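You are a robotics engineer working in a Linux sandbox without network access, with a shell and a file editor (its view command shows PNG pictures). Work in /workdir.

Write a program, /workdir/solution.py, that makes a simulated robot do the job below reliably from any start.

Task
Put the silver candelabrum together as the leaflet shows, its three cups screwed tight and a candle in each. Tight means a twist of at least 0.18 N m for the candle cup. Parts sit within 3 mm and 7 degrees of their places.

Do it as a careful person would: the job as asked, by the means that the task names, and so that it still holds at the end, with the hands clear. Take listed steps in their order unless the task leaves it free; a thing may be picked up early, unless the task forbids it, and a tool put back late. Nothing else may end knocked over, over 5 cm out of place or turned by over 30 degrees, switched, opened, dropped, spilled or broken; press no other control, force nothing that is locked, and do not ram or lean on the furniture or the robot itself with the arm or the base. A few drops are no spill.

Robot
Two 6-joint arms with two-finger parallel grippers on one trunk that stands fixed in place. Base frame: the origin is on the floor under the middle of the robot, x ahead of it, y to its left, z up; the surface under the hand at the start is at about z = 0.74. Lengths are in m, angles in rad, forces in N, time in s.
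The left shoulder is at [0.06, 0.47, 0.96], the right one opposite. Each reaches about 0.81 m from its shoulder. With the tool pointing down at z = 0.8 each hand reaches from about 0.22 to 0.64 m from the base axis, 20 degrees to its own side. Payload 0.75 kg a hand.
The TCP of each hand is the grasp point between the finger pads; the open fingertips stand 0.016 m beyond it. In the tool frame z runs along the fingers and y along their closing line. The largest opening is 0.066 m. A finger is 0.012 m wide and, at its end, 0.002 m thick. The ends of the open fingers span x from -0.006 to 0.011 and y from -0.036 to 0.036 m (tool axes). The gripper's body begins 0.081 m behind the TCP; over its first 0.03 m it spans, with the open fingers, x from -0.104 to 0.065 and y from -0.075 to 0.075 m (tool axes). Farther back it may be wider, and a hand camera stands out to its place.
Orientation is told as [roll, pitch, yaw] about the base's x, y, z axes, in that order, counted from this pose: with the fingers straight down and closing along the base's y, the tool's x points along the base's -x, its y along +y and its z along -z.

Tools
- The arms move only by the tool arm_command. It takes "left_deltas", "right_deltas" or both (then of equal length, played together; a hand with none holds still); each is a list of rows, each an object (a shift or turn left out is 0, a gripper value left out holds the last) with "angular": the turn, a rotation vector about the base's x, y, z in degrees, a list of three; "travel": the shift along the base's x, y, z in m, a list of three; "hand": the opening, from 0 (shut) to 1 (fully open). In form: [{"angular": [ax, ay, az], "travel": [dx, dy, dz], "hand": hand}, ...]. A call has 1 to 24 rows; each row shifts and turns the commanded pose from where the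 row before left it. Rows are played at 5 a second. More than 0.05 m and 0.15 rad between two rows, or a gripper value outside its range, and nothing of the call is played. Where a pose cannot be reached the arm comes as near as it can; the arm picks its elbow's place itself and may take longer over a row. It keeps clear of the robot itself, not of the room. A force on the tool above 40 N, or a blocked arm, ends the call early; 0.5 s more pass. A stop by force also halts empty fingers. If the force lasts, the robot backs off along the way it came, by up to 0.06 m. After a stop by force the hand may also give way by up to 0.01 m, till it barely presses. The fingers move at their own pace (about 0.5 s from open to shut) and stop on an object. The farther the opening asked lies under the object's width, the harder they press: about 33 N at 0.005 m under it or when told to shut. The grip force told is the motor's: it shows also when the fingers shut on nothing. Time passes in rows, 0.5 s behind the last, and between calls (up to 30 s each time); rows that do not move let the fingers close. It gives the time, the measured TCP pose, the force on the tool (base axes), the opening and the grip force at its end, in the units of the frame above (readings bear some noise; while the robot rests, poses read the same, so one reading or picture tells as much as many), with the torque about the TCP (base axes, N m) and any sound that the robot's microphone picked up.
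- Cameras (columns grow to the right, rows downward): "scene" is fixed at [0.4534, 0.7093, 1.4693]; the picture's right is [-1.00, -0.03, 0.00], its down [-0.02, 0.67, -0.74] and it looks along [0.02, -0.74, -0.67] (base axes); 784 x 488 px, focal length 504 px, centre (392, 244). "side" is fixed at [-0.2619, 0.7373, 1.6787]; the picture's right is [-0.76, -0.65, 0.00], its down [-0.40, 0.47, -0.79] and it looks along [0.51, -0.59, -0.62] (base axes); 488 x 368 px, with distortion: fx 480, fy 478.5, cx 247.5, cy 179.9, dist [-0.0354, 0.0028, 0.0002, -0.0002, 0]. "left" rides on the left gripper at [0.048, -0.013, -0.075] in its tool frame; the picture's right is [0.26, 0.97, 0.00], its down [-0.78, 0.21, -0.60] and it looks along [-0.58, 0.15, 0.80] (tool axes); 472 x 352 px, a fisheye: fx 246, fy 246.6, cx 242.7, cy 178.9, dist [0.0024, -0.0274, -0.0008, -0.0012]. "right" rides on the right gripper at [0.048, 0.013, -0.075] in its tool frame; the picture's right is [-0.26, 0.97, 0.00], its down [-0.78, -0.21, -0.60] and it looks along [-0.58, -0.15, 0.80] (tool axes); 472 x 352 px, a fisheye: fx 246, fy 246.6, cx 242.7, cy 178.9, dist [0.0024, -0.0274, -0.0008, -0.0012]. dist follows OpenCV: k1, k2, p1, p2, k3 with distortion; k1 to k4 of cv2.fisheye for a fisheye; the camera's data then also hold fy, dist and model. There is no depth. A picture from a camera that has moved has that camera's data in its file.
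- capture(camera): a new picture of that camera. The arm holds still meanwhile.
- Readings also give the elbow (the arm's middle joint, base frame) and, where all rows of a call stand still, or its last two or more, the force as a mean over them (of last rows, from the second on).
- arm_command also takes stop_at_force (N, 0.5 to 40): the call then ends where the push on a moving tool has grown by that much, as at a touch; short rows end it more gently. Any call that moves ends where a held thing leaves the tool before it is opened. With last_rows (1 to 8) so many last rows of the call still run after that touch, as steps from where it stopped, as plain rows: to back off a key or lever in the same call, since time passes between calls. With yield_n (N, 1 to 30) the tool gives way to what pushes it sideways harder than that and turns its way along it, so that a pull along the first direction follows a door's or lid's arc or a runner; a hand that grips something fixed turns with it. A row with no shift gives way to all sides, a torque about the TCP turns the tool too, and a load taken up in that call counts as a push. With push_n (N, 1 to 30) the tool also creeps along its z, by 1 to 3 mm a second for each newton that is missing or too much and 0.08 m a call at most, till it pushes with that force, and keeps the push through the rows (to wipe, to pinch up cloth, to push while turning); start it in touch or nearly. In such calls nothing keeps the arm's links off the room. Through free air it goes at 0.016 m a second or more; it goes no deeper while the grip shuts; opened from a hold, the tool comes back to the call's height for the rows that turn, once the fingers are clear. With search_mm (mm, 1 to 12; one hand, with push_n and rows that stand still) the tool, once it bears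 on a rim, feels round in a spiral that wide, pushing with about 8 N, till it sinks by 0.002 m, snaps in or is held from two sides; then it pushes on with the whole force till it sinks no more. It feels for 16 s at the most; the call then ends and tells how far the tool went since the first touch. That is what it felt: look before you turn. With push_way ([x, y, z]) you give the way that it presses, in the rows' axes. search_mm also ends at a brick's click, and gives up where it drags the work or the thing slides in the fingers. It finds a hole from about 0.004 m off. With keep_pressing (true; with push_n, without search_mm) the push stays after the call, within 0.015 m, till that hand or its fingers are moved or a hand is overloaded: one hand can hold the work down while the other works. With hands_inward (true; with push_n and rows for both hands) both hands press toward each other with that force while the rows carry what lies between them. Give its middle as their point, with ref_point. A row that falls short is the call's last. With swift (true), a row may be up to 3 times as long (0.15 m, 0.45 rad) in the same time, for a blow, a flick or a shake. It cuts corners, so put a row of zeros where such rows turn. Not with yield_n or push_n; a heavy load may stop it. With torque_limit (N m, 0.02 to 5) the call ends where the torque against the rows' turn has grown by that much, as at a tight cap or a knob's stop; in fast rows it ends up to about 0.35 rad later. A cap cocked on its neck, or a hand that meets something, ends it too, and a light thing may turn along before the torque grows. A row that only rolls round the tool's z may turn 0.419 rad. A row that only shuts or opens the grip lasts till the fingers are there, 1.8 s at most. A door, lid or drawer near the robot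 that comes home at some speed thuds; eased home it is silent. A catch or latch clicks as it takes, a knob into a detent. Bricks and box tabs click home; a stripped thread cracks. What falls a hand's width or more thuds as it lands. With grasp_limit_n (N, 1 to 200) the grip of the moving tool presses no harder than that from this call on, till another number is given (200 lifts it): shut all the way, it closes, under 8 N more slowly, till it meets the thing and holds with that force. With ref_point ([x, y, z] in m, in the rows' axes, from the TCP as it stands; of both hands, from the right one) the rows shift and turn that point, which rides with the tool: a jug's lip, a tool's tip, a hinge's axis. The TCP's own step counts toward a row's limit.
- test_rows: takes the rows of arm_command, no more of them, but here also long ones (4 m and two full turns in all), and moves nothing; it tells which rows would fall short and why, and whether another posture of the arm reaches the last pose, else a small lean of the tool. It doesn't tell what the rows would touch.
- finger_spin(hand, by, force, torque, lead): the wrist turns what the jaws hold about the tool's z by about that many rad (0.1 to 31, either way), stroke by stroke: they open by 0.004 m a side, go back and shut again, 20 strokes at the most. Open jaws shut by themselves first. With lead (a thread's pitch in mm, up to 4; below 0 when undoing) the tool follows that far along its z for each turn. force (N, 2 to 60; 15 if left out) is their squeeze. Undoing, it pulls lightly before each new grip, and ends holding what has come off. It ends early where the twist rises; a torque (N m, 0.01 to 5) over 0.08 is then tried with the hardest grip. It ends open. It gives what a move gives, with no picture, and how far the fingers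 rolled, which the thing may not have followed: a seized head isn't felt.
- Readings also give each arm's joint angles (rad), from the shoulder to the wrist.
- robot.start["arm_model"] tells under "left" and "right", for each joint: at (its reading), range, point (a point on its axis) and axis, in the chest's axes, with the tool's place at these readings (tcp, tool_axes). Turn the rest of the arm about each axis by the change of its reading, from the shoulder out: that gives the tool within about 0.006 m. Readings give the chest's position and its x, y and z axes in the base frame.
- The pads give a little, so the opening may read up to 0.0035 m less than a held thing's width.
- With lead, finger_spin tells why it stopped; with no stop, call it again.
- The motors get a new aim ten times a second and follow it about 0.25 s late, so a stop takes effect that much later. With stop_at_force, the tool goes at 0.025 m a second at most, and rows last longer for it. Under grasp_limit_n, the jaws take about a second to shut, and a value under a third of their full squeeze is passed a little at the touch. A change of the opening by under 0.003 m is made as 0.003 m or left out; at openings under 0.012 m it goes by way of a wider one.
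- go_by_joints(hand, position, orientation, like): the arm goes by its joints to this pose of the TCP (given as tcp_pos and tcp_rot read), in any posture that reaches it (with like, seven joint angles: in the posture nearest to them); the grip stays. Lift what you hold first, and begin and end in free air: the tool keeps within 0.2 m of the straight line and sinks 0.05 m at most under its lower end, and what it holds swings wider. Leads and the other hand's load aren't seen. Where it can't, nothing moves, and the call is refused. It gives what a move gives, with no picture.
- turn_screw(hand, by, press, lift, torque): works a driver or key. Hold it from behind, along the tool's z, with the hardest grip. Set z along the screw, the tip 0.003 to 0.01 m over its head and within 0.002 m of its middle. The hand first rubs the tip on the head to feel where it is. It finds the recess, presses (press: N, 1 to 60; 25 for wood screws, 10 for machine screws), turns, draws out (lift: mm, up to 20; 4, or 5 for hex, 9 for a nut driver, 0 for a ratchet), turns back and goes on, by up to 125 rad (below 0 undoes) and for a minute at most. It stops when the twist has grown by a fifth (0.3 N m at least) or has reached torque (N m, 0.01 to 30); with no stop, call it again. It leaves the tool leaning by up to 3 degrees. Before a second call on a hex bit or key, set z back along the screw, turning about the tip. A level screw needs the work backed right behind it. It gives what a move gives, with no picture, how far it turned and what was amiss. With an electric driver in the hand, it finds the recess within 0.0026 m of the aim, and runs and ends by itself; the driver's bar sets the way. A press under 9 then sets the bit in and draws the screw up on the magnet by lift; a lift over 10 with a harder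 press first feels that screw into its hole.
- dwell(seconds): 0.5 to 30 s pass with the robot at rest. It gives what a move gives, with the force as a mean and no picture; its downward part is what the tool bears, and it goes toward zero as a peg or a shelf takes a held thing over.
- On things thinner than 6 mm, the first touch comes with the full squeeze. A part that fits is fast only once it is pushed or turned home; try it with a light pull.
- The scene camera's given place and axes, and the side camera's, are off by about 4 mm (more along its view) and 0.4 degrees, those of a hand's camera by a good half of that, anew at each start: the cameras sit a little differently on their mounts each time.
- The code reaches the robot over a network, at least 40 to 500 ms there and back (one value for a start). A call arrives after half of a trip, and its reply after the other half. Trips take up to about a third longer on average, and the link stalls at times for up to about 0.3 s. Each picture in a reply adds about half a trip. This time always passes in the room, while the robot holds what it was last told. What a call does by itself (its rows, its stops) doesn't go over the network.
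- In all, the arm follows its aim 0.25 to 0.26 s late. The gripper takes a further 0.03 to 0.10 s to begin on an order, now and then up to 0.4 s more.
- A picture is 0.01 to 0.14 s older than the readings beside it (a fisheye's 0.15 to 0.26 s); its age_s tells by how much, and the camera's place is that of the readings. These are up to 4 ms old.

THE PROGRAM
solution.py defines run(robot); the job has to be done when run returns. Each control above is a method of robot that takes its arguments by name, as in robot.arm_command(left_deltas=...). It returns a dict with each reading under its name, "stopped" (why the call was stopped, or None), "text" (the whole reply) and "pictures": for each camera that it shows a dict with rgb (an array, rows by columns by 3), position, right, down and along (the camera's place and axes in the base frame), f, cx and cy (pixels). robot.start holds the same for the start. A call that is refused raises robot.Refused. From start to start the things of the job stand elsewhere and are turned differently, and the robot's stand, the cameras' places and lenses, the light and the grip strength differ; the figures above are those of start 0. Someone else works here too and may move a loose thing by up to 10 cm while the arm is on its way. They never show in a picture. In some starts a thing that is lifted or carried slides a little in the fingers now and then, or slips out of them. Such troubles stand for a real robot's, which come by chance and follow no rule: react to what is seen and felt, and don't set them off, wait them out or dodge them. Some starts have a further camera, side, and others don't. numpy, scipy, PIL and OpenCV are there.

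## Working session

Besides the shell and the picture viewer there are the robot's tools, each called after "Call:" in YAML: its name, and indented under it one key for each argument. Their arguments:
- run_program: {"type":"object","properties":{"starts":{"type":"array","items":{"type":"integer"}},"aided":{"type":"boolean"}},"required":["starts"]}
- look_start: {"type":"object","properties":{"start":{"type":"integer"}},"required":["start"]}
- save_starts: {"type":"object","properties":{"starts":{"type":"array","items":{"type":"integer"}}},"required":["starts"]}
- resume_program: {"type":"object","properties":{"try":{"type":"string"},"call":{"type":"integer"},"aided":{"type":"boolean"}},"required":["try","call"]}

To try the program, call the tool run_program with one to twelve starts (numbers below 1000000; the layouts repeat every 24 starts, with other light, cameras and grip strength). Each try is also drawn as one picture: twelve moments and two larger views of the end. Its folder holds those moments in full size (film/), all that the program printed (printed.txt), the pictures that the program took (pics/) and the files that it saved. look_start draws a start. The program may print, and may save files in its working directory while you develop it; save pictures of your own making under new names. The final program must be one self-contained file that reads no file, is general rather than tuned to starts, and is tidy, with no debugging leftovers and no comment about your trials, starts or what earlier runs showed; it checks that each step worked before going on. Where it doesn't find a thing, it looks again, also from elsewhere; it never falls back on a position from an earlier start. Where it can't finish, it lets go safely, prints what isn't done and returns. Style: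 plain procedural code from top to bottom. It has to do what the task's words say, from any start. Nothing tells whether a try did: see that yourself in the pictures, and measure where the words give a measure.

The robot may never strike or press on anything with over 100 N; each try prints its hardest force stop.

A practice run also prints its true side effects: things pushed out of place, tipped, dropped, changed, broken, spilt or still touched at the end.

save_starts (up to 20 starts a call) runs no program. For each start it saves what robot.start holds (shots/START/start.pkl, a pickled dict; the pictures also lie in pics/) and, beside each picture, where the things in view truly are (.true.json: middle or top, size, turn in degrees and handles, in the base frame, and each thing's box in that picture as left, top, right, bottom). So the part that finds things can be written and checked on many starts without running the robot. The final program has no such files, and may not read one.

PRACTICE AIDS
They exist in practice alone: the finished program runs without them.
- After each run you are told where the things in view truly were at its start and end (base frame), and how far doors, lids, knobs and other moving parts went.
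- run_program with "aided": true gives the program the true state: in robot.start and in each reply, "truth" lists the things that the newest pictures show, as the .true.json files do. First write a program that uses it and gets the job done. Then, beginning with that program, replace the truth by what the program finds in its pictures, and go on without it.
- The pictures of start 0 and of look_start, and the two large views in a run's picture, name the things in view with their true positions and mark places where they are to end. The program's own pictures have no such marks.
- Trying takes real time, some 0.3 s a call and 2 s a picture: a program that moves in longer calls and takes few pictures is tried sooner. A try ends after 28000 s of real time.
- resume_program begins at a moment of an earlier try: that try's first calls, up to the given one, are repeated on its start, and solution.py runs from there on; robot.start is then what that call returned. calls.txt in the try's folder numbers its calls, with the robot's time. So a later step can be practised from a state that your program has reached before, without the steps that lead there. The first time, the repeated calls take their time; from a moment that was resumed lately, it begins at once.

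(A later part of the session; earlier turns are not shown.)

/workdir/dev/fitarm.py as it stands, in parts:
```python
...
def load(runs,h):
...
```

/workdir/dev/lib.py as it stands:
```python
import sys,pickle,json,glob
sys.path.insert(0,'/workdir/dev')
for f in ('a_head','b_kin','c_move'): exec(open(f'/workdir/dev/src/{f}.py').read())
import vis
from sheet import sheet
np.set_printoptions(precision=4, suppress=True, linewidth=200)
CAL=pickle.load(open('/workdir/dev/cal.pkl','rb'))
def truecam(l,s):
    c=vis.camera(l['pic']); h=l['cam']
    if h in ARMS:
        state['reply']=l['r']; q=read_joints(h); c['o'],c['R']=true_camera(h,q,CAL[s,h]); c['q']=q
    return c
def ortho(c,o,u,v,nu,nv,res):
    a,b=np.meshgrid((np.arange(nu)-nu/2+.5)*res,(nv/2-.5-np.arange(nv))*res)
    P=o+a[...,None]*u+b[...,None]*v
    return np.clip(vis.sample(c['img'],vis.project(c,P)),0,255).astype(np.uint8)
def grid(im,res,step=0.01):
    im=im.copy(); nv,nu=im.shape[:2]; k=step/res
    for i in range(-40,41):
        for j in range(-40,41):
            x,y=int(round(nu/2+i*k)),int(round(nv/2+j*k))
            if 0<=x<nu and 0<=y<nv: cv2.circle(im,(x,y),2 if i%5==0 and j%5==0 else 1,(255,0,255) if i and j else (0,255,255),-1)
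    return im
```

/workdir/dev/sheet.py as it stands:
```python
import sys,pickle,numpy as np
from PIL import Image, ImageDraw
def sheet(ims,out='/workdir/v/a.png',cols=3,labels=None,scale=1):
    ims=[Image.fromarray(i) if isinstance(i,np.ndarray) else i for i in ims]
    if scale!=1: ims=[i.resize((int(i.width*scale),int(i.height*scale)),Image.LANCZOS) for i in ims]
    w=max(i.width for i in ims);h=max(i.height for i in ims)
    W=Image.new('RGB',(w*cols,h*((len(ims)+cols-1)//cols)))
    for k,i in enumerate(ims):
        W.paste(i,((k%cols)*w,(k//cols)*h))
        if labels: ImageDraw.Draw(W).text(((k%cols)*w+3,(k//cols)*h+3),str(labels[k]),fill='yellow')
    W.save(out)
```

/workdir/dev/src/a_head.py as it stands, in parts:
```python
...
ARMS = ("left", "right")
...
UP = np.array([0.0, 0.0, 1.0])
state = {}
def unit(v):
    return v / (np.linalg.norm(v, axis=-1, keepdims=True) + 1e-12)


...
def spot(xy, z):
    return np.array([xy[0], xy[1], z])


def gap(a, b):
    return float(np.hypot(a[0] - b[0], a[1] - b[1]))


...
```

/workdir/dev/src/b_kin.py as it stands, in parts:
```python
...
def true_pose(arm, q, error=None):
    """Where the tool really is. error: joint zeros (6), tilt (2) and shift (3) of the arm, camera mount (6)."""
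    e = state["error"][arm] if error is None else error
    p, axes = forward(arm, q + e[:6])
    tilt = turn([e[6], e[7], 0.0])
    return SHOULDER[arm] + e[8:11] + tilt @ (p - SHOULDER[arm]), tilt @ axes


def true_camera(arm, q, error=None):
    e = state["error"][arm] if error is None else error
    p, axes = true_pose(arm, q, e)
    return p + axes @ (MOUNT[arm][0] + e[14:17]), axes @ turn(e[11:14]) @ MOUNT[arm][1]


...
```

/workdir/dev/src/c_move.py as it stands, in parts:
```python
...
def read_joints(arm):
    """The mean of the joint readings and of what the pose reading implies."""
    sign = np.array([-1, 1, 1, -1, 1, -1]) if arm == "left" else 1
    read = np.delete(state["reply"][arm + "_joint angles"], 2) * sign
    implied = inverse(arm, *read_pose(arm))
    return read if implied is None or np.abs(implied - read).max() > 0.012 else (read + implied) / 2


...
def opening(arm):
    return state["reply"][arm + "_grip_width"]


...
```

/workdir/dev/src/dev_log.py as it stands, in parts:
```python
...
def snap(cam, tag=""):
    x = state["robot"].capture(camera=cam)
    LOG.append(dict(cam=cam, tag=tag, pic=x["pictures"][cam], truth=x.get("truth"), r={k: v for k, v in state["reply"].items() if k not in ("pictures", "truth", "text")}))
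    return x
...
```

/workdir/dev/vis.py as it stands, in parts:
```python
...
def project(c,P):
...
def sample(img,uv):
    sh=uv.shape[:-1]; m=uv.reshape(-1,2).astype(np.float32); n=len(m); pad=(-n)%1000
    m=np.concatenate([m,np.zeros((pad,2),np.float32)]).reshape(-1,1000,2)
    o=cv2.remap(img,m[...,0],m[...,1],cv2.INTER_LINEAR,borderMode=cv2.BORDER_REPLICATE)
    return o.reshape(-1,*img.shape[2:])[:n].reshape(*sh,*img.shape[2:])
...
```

View /workdir/v/a.png

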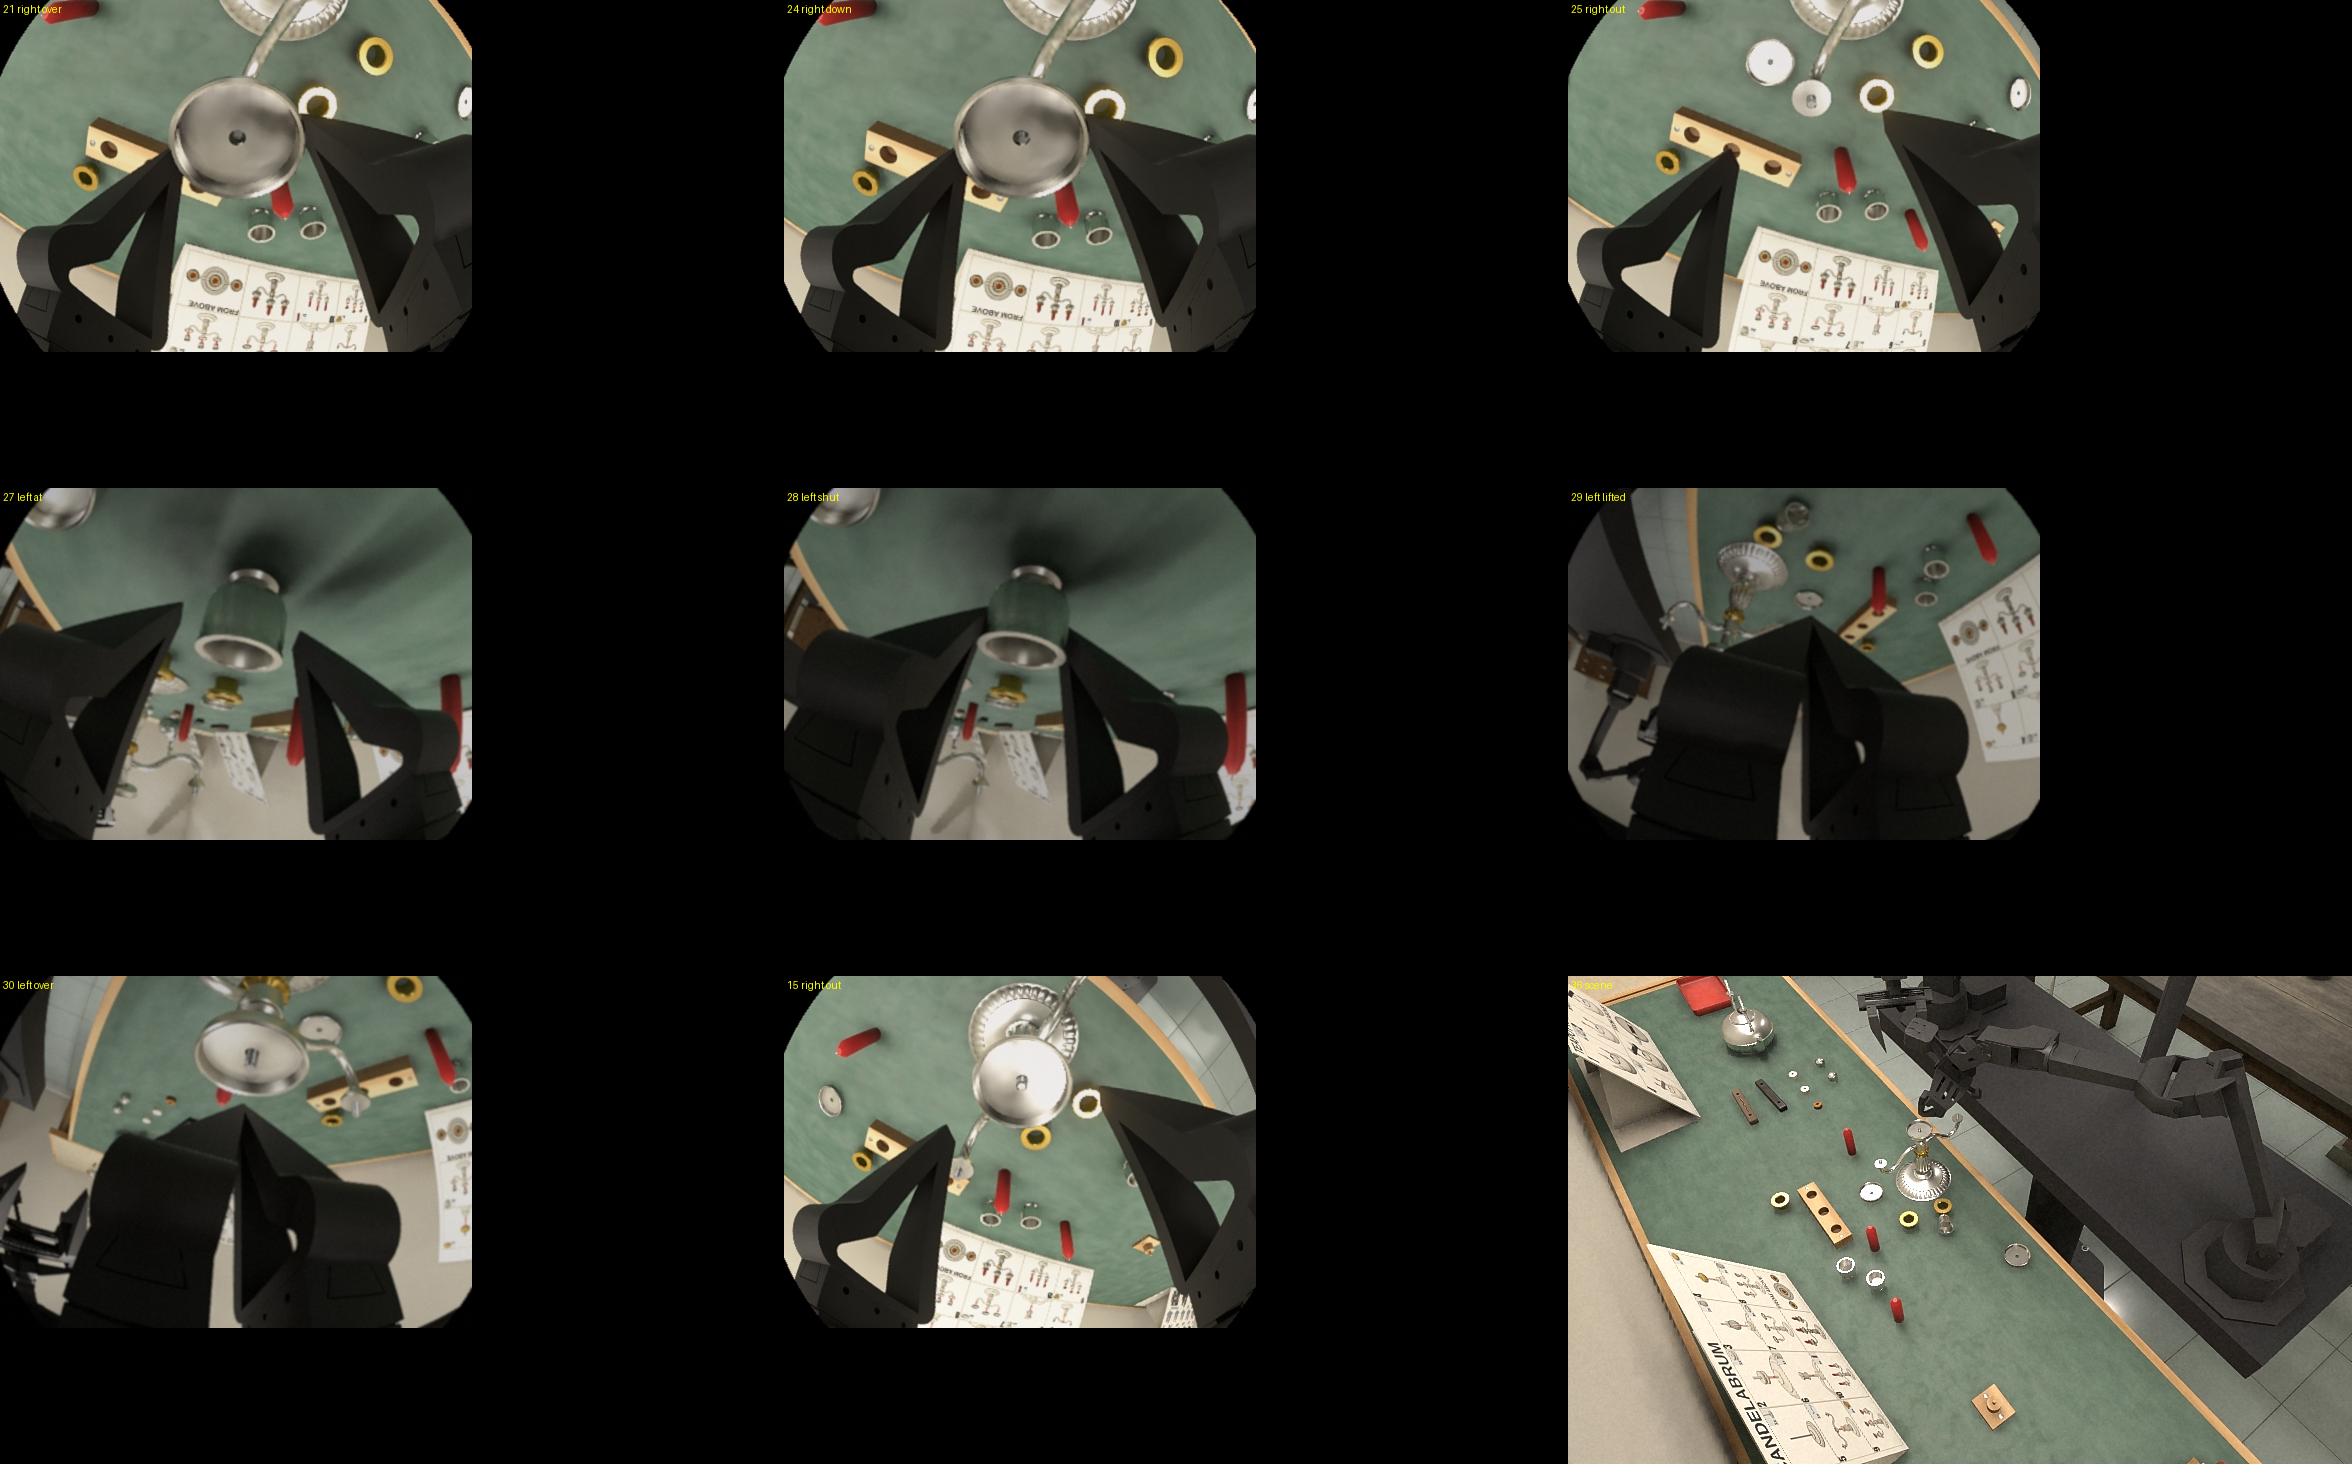

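```bash
cd /workdir && python3 - <<'EOF'
exec(open('/workdir/dev/lib.py').read())
R={r:pickle.load(open(f'runs/{r}_start9/log.pkl','rb')) for r in ('005','008','010','011')}
items=[('008',4,(.322,.359)),('008',13,(.355,.291)),('005',5,(.355,.291)),('005',7,(.488,.149)),('011',0,(.552,.241)),('011',27,(.420,.134)),('005',24,(.321,-.33)),('005',26,(.656,-.229)),('005',29,(.457,-.275))]
ims=[];lab=[]
for r,i,xy in items:
    c=truecam(R[r][i],9); o=spot(xy,.765 if i!=29 else .79); d=unit(spot(np.array(xy)-c['o'][:2],0)); u=np.cross(d,UP)
    res=0.00015 if i!=29 else 0.00025
    ims.append(grid(ortho(c,o,u,UP,440,440,res),res,0.005)); lab.append(f"{r} {i} cam dist {gap(c['o'],xy):.3f} h {c['o'][2]-.74:.3f}")
sheet(ims,cols=3,labels=lab)
EOF
```

```text
(no output)
```

View /workdir/v/a.png

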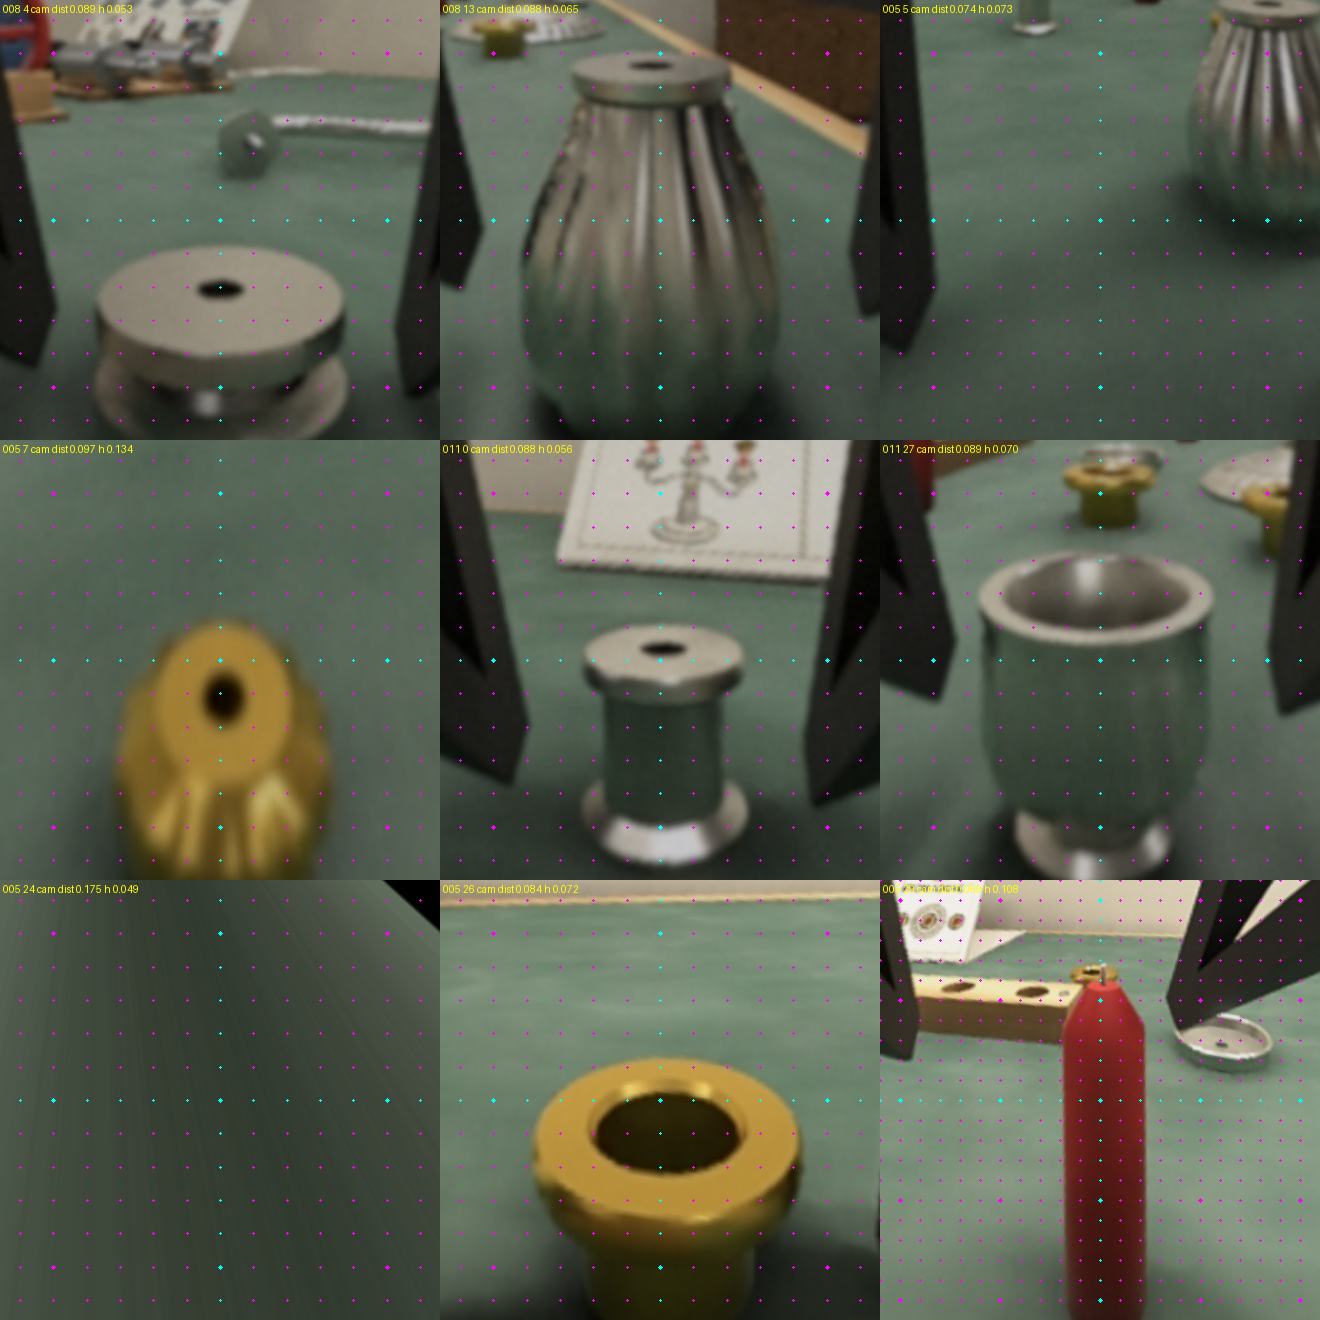

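```bash
cd /workdir && python3 - <<'EOF'
exec(open('/workdir/dev/lib.py').read())
# carve the finger in its own frame (y outward from the inner face) from own and other-hand pictures
xs=np.arange(-.05,.0601,.001); ys=np.arange(-.004,.06,.001); zs=np.arange(-.085,.0221,.001)
G=np.stack(np.meshgrid(xs,ys,zs,indexing='ij'),-1); votes=np.zeros(G.shape[:3]); n=0
for r in ('005','008','010','011'):
  for i,l in enumerate(pickle.load(open(f'runs/{r}_start9/log.pkl','rb'))):
    if l['cam'] not in ARMS: continue
    if r=='005' and i<34 and i%4: continue
    c=truecam(l,9); im=c['img']; hs=[l['cam']]
    if l['tag'].startswith('grip'): hs=['left']
    green=((im[...,1]-im[...,0])>0.12*im[...,1])&(im[...,1]>45); light=((im.max(2)>95)|green).astype(np.float32)
    for h in hs:
      state['reply']=l['r']; p,A=true_pose(h,read_joints(h),CAL[9,h]); w=l['r'][h+'_grip_width']/2
      for sg in (1,-1):
        P=p+((G+[0,w,0])*[1,sg,1])@A.T; uv=vis.project(c,P)
        ok=(uv[...,0]>0)&(uv[...,0]<471)&(uv[...,1]>0)&(uv[...,1]<351)
        votes+=vis.sample(light,uv)*ok*(2 if h!=l['cam'] else 1); n+=1
occ=votes<2.5; print(n)
for z in (16,14,10,5,0,-10,-20,-30,-40,-50,-60,-70):
    k=int(round((z/1000+.085)/.001)); o=occ[:,:,k]
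    if o.any(): print(z,'x',xs[o.any(1)][[0,-1]],'y',ys[o.any(0)][[0,-1]])
f=lambda a:cv2.resize((255*a).astype(np.uint8),None,fx=5,fy=5,interpolation=0)
sheet([f(occ.any(1).T),f(occ.any(0).T),f(occ[:,:,85]),f(occ[:,:,55])],cols=4)
EOF
```

```text
202
14 x [0.002 0.006] y [0.004 0.009]
10 x [0.    0.009] y [0.002 0.015]
5 x [-0.003  0.01 ] y [0.001 0.018]
0 x [-0.009  0.012] y [0.    0.024]
-10 x [-0.022  0.016] y [-0.001  0.043]
-20 x [-0.039  0.019] y [0.    0.044]
-30 x [-0.05  0.06] y [0.001 0.059]
-40 x [-0.05  0.06] y [0.001 0.059]
-50 x [-0.05  0.06] y [0.002 0.059]
-60 x [-0.05  0.06] y [-0.004  0.059]
-70 x [-0.05  0.06] y [-0.004  0.059]
```

View /workdir/v/a.png

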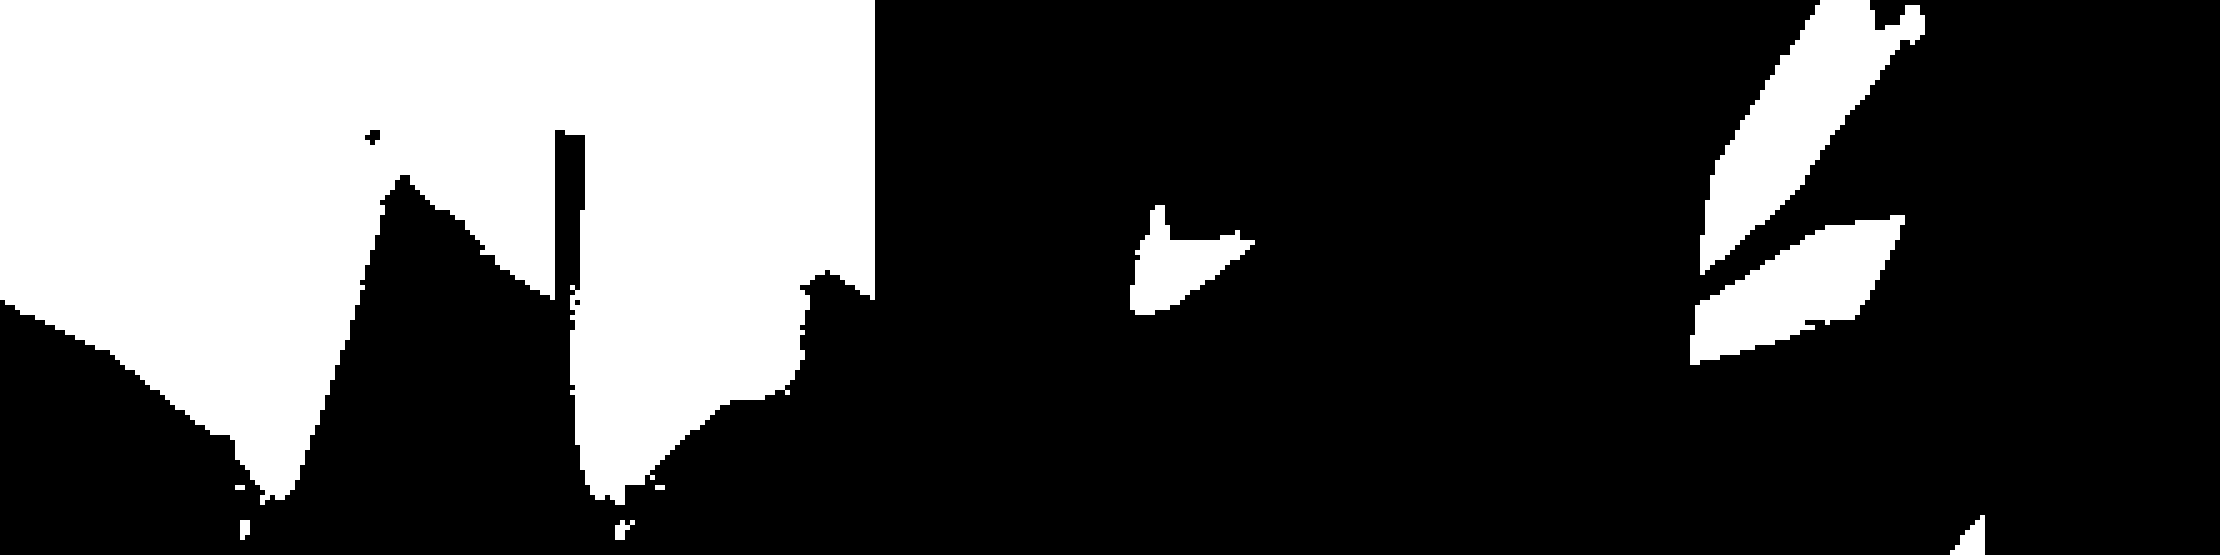

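```bash
cd /workdir && python3 - <<'EOF'
exec(open('/workdir/dev/lib.py').read())
L=pickle.load(open('runs/005_start9/log.pkl','rb')); ims=[];lab=[]
for i in (34,37,40,43,46):
    l=L[i]; c=truecam(l,9); c['img']=255*(c['img']/255)**0.6; state['reply']=l['r']; p,A=true_pose('left',read_joints('left'),CAL[9,'left']); d=A.T@(c['o']-p)
    k=0 if abs(d[0])>abs(d[1]) else 1
    ims.append(grid(ortho(c,p-A[:,2]*.1,A[:,1-k],-A[:,2],460,560,0.0005),0.0005)); lab.append(f"{i} right={'y' if k==0 else 'x'} cam {d.round(2)} w {l['r']['left_grip_width']}")
sheet(ims,cols=3,labels=lab)
EOF
```

```text
(no output)
```

View /workdir/v/a.png

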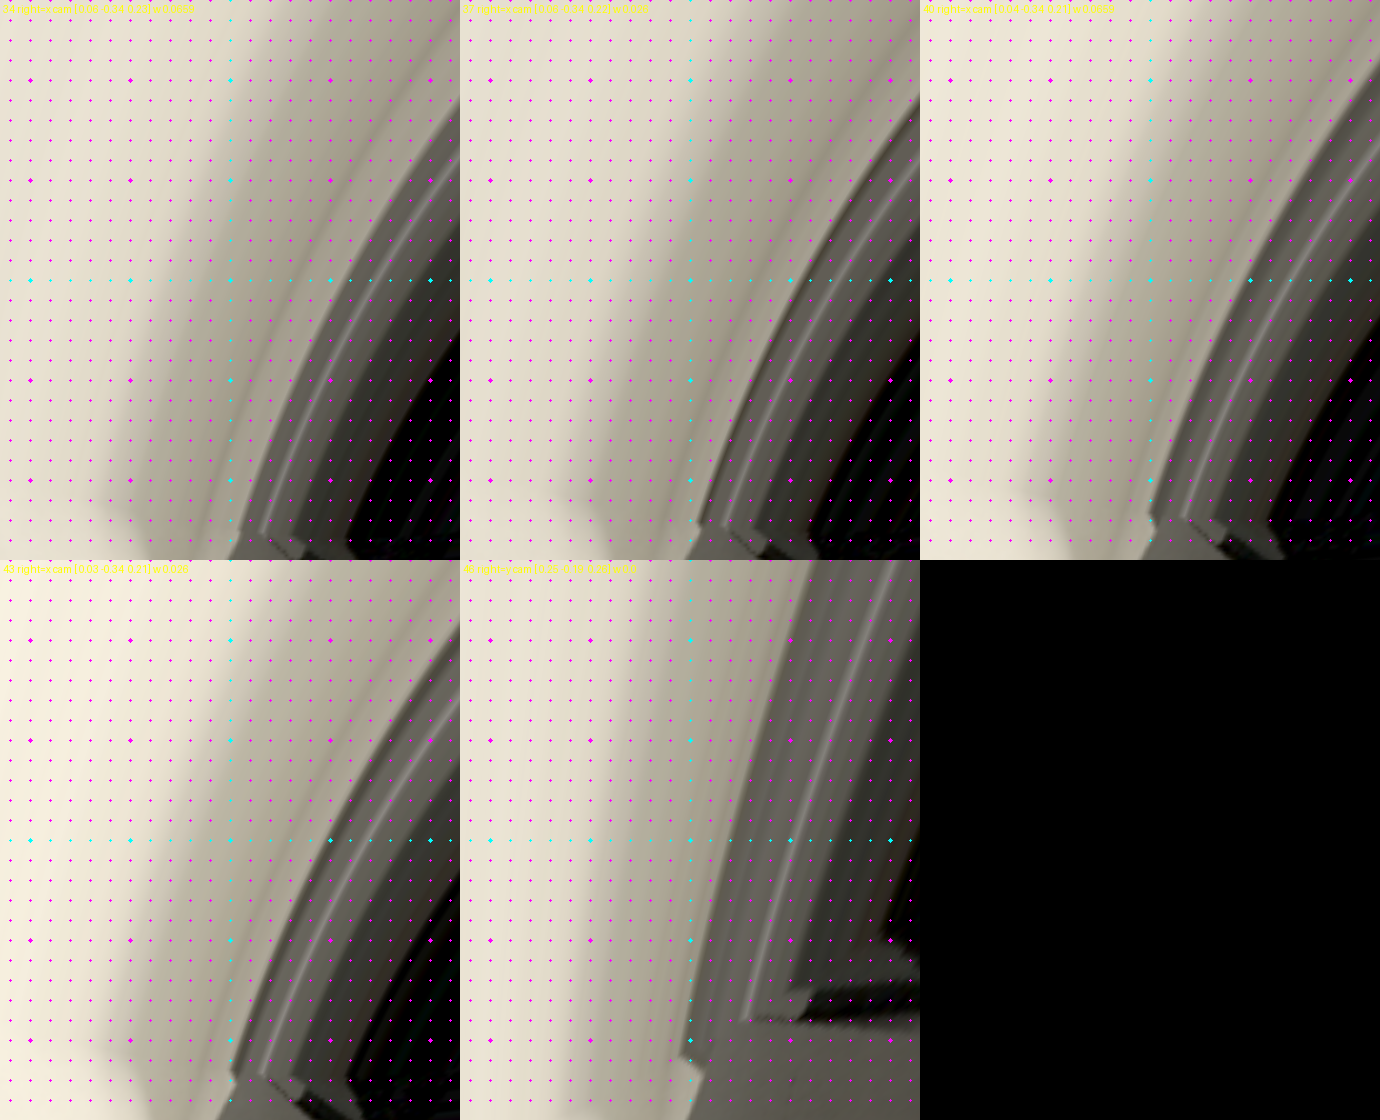

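```bash
cd /workdir && python3 - <<'EOF'
exec(open('/workdir/dev/lib.py').read())
L=pickle.load(open('runs/005_start9/log.pkl','rb')); ims=[];lab=[]
print([(i,L[i]['r']['left_tcp_pos'],L[i]['r']['right_tcp_pos']) for i in (34,37,40,43,46)])
sheet([L[i]['pic']['rgb'] for i in (34,36,40,42,46,48)],cols=3,scale=0.8)
EOF
```

```text
[(34, [0.3508, 0.0868, 1.0777], [0.3023, -0.1975, 0.8228]), (37, [0.3508, 0.0861, 1.0732], [0.303, -0.197, 0.8235]), (40, [0.3501, 0.0873, 1.0722], [0.3033, -0.1968, 0.824]), (43, [0.3499, 0.0872, 1.0718], [0.3036, -0.1964, 0.8247]), (46, [0.3505, 0.0853, 1.0622], [0.3042, -0.1961, 0.8255])]
```

View /workdir/v/a.png

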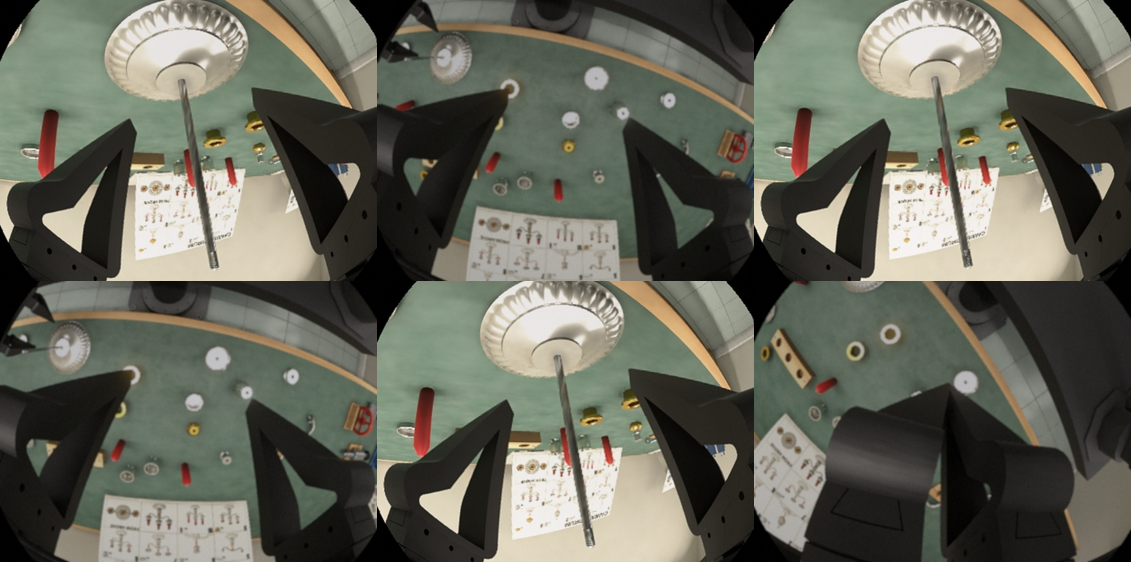

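```bash
cd /workdir && cat > dev/src/d_see.py <<'EOF'

# ---------------------------------------------------------------- pictures

FINGER_TIP = np.array([[x, y, z] for z, xs, ys in ((0.016, (-0.003, 0.008), (0.0, 0.002)),
                                                   (-0.030, (-0.016, 0.023), (0.0, 0.019)),
                                                   (-0.060, (-0.022, 0.031), (0.0, 0.019)))
                       for x in xs for y in ys])
KNUCKLE = np.array([[x, y, z] for z, xs, ys in ((-0.028, (-0.016, 0.022), (0.0, 0.026)),
                                                (-0.036, (-0.018, 0.024), (0.0, 0.034)),
                                                (-0.075, (-0.022, 0.030), (0.0, 0.036)))
                    for x in xs for y in ys])


def project(view, points):
    x, y, z = np.moveaxis((points - view["origin"]) @ view["axes"], -1, 0)
    fx, fy, cx, cy, k1, k2, k3, k4 = view["lens"]
    radius = np.hypot(x, y) + 1e-12
    angle = np.minimum(np.arctan2(radius, z), 1.5)
    square = angle * angle
    scale = angle * (1 + square * (k1 + square * (k2 + square * (k3 + square * k4)))) / radius
    return np.stack([fx * scale * x + cx, fy * scale * y + cy], -1)


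def sample(image, pixels):
    flat = pixels.reshape(-1, 2).astype(np.float32)
    padded = np.concatenate([flat, np.zeros((512 - len(flat) % 512, 2), np.float32)]).reshape(-1, 512, 2)
    values = cv2.remap(image, padded, None, cv2.INTER_LINEAR)
    return values.reshape(-1, *image.shape[2:])[:len(flat)].reshape(*pixels.shape[:-1], *image.shape[2:])


def clear_of_fingers(view, width):
    """The pixels that show neither the fingers nor the lens's dark corners."""
    mask = np.zeros(view["rgb"].shape[:2], np.uint8)
    cv2.circle(mask, (int(view["lens"][2]), int(view["lens"][3])), 246, 1, -1)
    mask[[0, 1, -2, -1]] = mask[:, [0, 1, -2, -1]] = 0
    p, axes = true_pose(view["arm"], view["q"])
    for side in (1, -1):
        for corners in (FINGER_TIP, KNUCKLE):
            corners = (corners + [0, width / 2, 0]) * [1, side, 1]
            between = (corners[:, None, None] + np.linspace(0, 1, 5)[:, None] * (corners - corners[:, None])[:, :, None])
            pixels = project(view, p + between.reshape(-1, 3) @ axes.T)
            cv2.fillConvexPoly(mask, cv2.convexHull(np.round(pixels).astype(np.int32)), 0)
    return cv2.erode(mask, np.ones((5, 5), np.uint8)).astype(np.float32)


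def make_view(arm, picture):
    view = {"arm": arm, "q": read_joints(arm), "rgb": picture["rgb"].astype(np.float32),
            "lens": (picture["f"], picture["fy"], picture["cx"], picture["cy"], *picture["dist"][:4])}
    view["origin"], view["axes"] = true_camera(arm, view["q"])
    view["clear"] = clear_of_fingers(view, opening(arm))
    return view


def take_view(arm):
    return make_view(arm, snap(arm, "view")["pictures"][arm])  # dev
    return make_view(arm, state["robot"].capture(camera=arm)["pictures"][arm])
EOF
sed -i "s/('a_head','b_kin','c_move')/('a_head','b_kin','c_move','d_see')/" dev/lib.py
cat >> dev/lib.py <<'EOF'
def note(*a): print(*a)
def mm(v): return np.round(np.asarray(v) * 1000, 1)
def view_of(l):
    state['reply']=l['r']; return make_view(l['cam'],l['pic'])
def use_cal(s): state['error']={h:CAL[s,h].copy() for h in ARMS}
EOF
python3 - <<'EOF'
exec(open('/workdir/dev/lib.py').read())
use_cal(9); R={r:pickle.load(open(f'runs/{r}_start9/log.pkl','rb')) for r in ('005','008','010','011')}
va,vb=view_of(R['008'][4]),view_of(R['010'][2])
for name,a,b in [('tip',(303,145),(265,137)),('notch',(400,215),(353,205)),('knuckle',(440,218),(398,203)),('bottom',(320,345),(280,340))]:
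    def res(x):
        o=[]
        for v,w,u in ((va,.055,a),(vb,.0179,b)):
            p,A=true_pose('left',v['q']); o+=list(project(v,p+A@(x+[0,w/2,0]))-u)
        return o
    r=least_squares(res,[0,0.01,0]); print(name,r.x,r.fun.round(1))
ims=[]
for r,i in (('008',4),('010',2),('011',29),('011',25),('005',40),('008',1)):
    v=view_of(R[r][i]); im=(255*(v['rgb']/255)**.6).astype(np.uint8); e=cv2.morphologyEx(v['clear'].astype(np.uint8),cv2.MORPH_GRADIENT,np.ones((2,2),np.uint8))>0; im[e]=(255,0,255); ims.append(im)
sheet(ims)
EOF
```

```text
tip [0.0046 0.0031 0.0218] [-0.3  0.9  0.2 -0.9]
notch [ 0.0186  0.0182 -0.0344] [ 0.  -0.1 -0.   0.1]
knuckle [ 0.0287  0.0203 -0.0447] [ 0.6 -2.5 -0.5  2. ]
bottom [-0.0437  0.021  -0.0508] [-0.2 -3.3 -0.   3.1]
```

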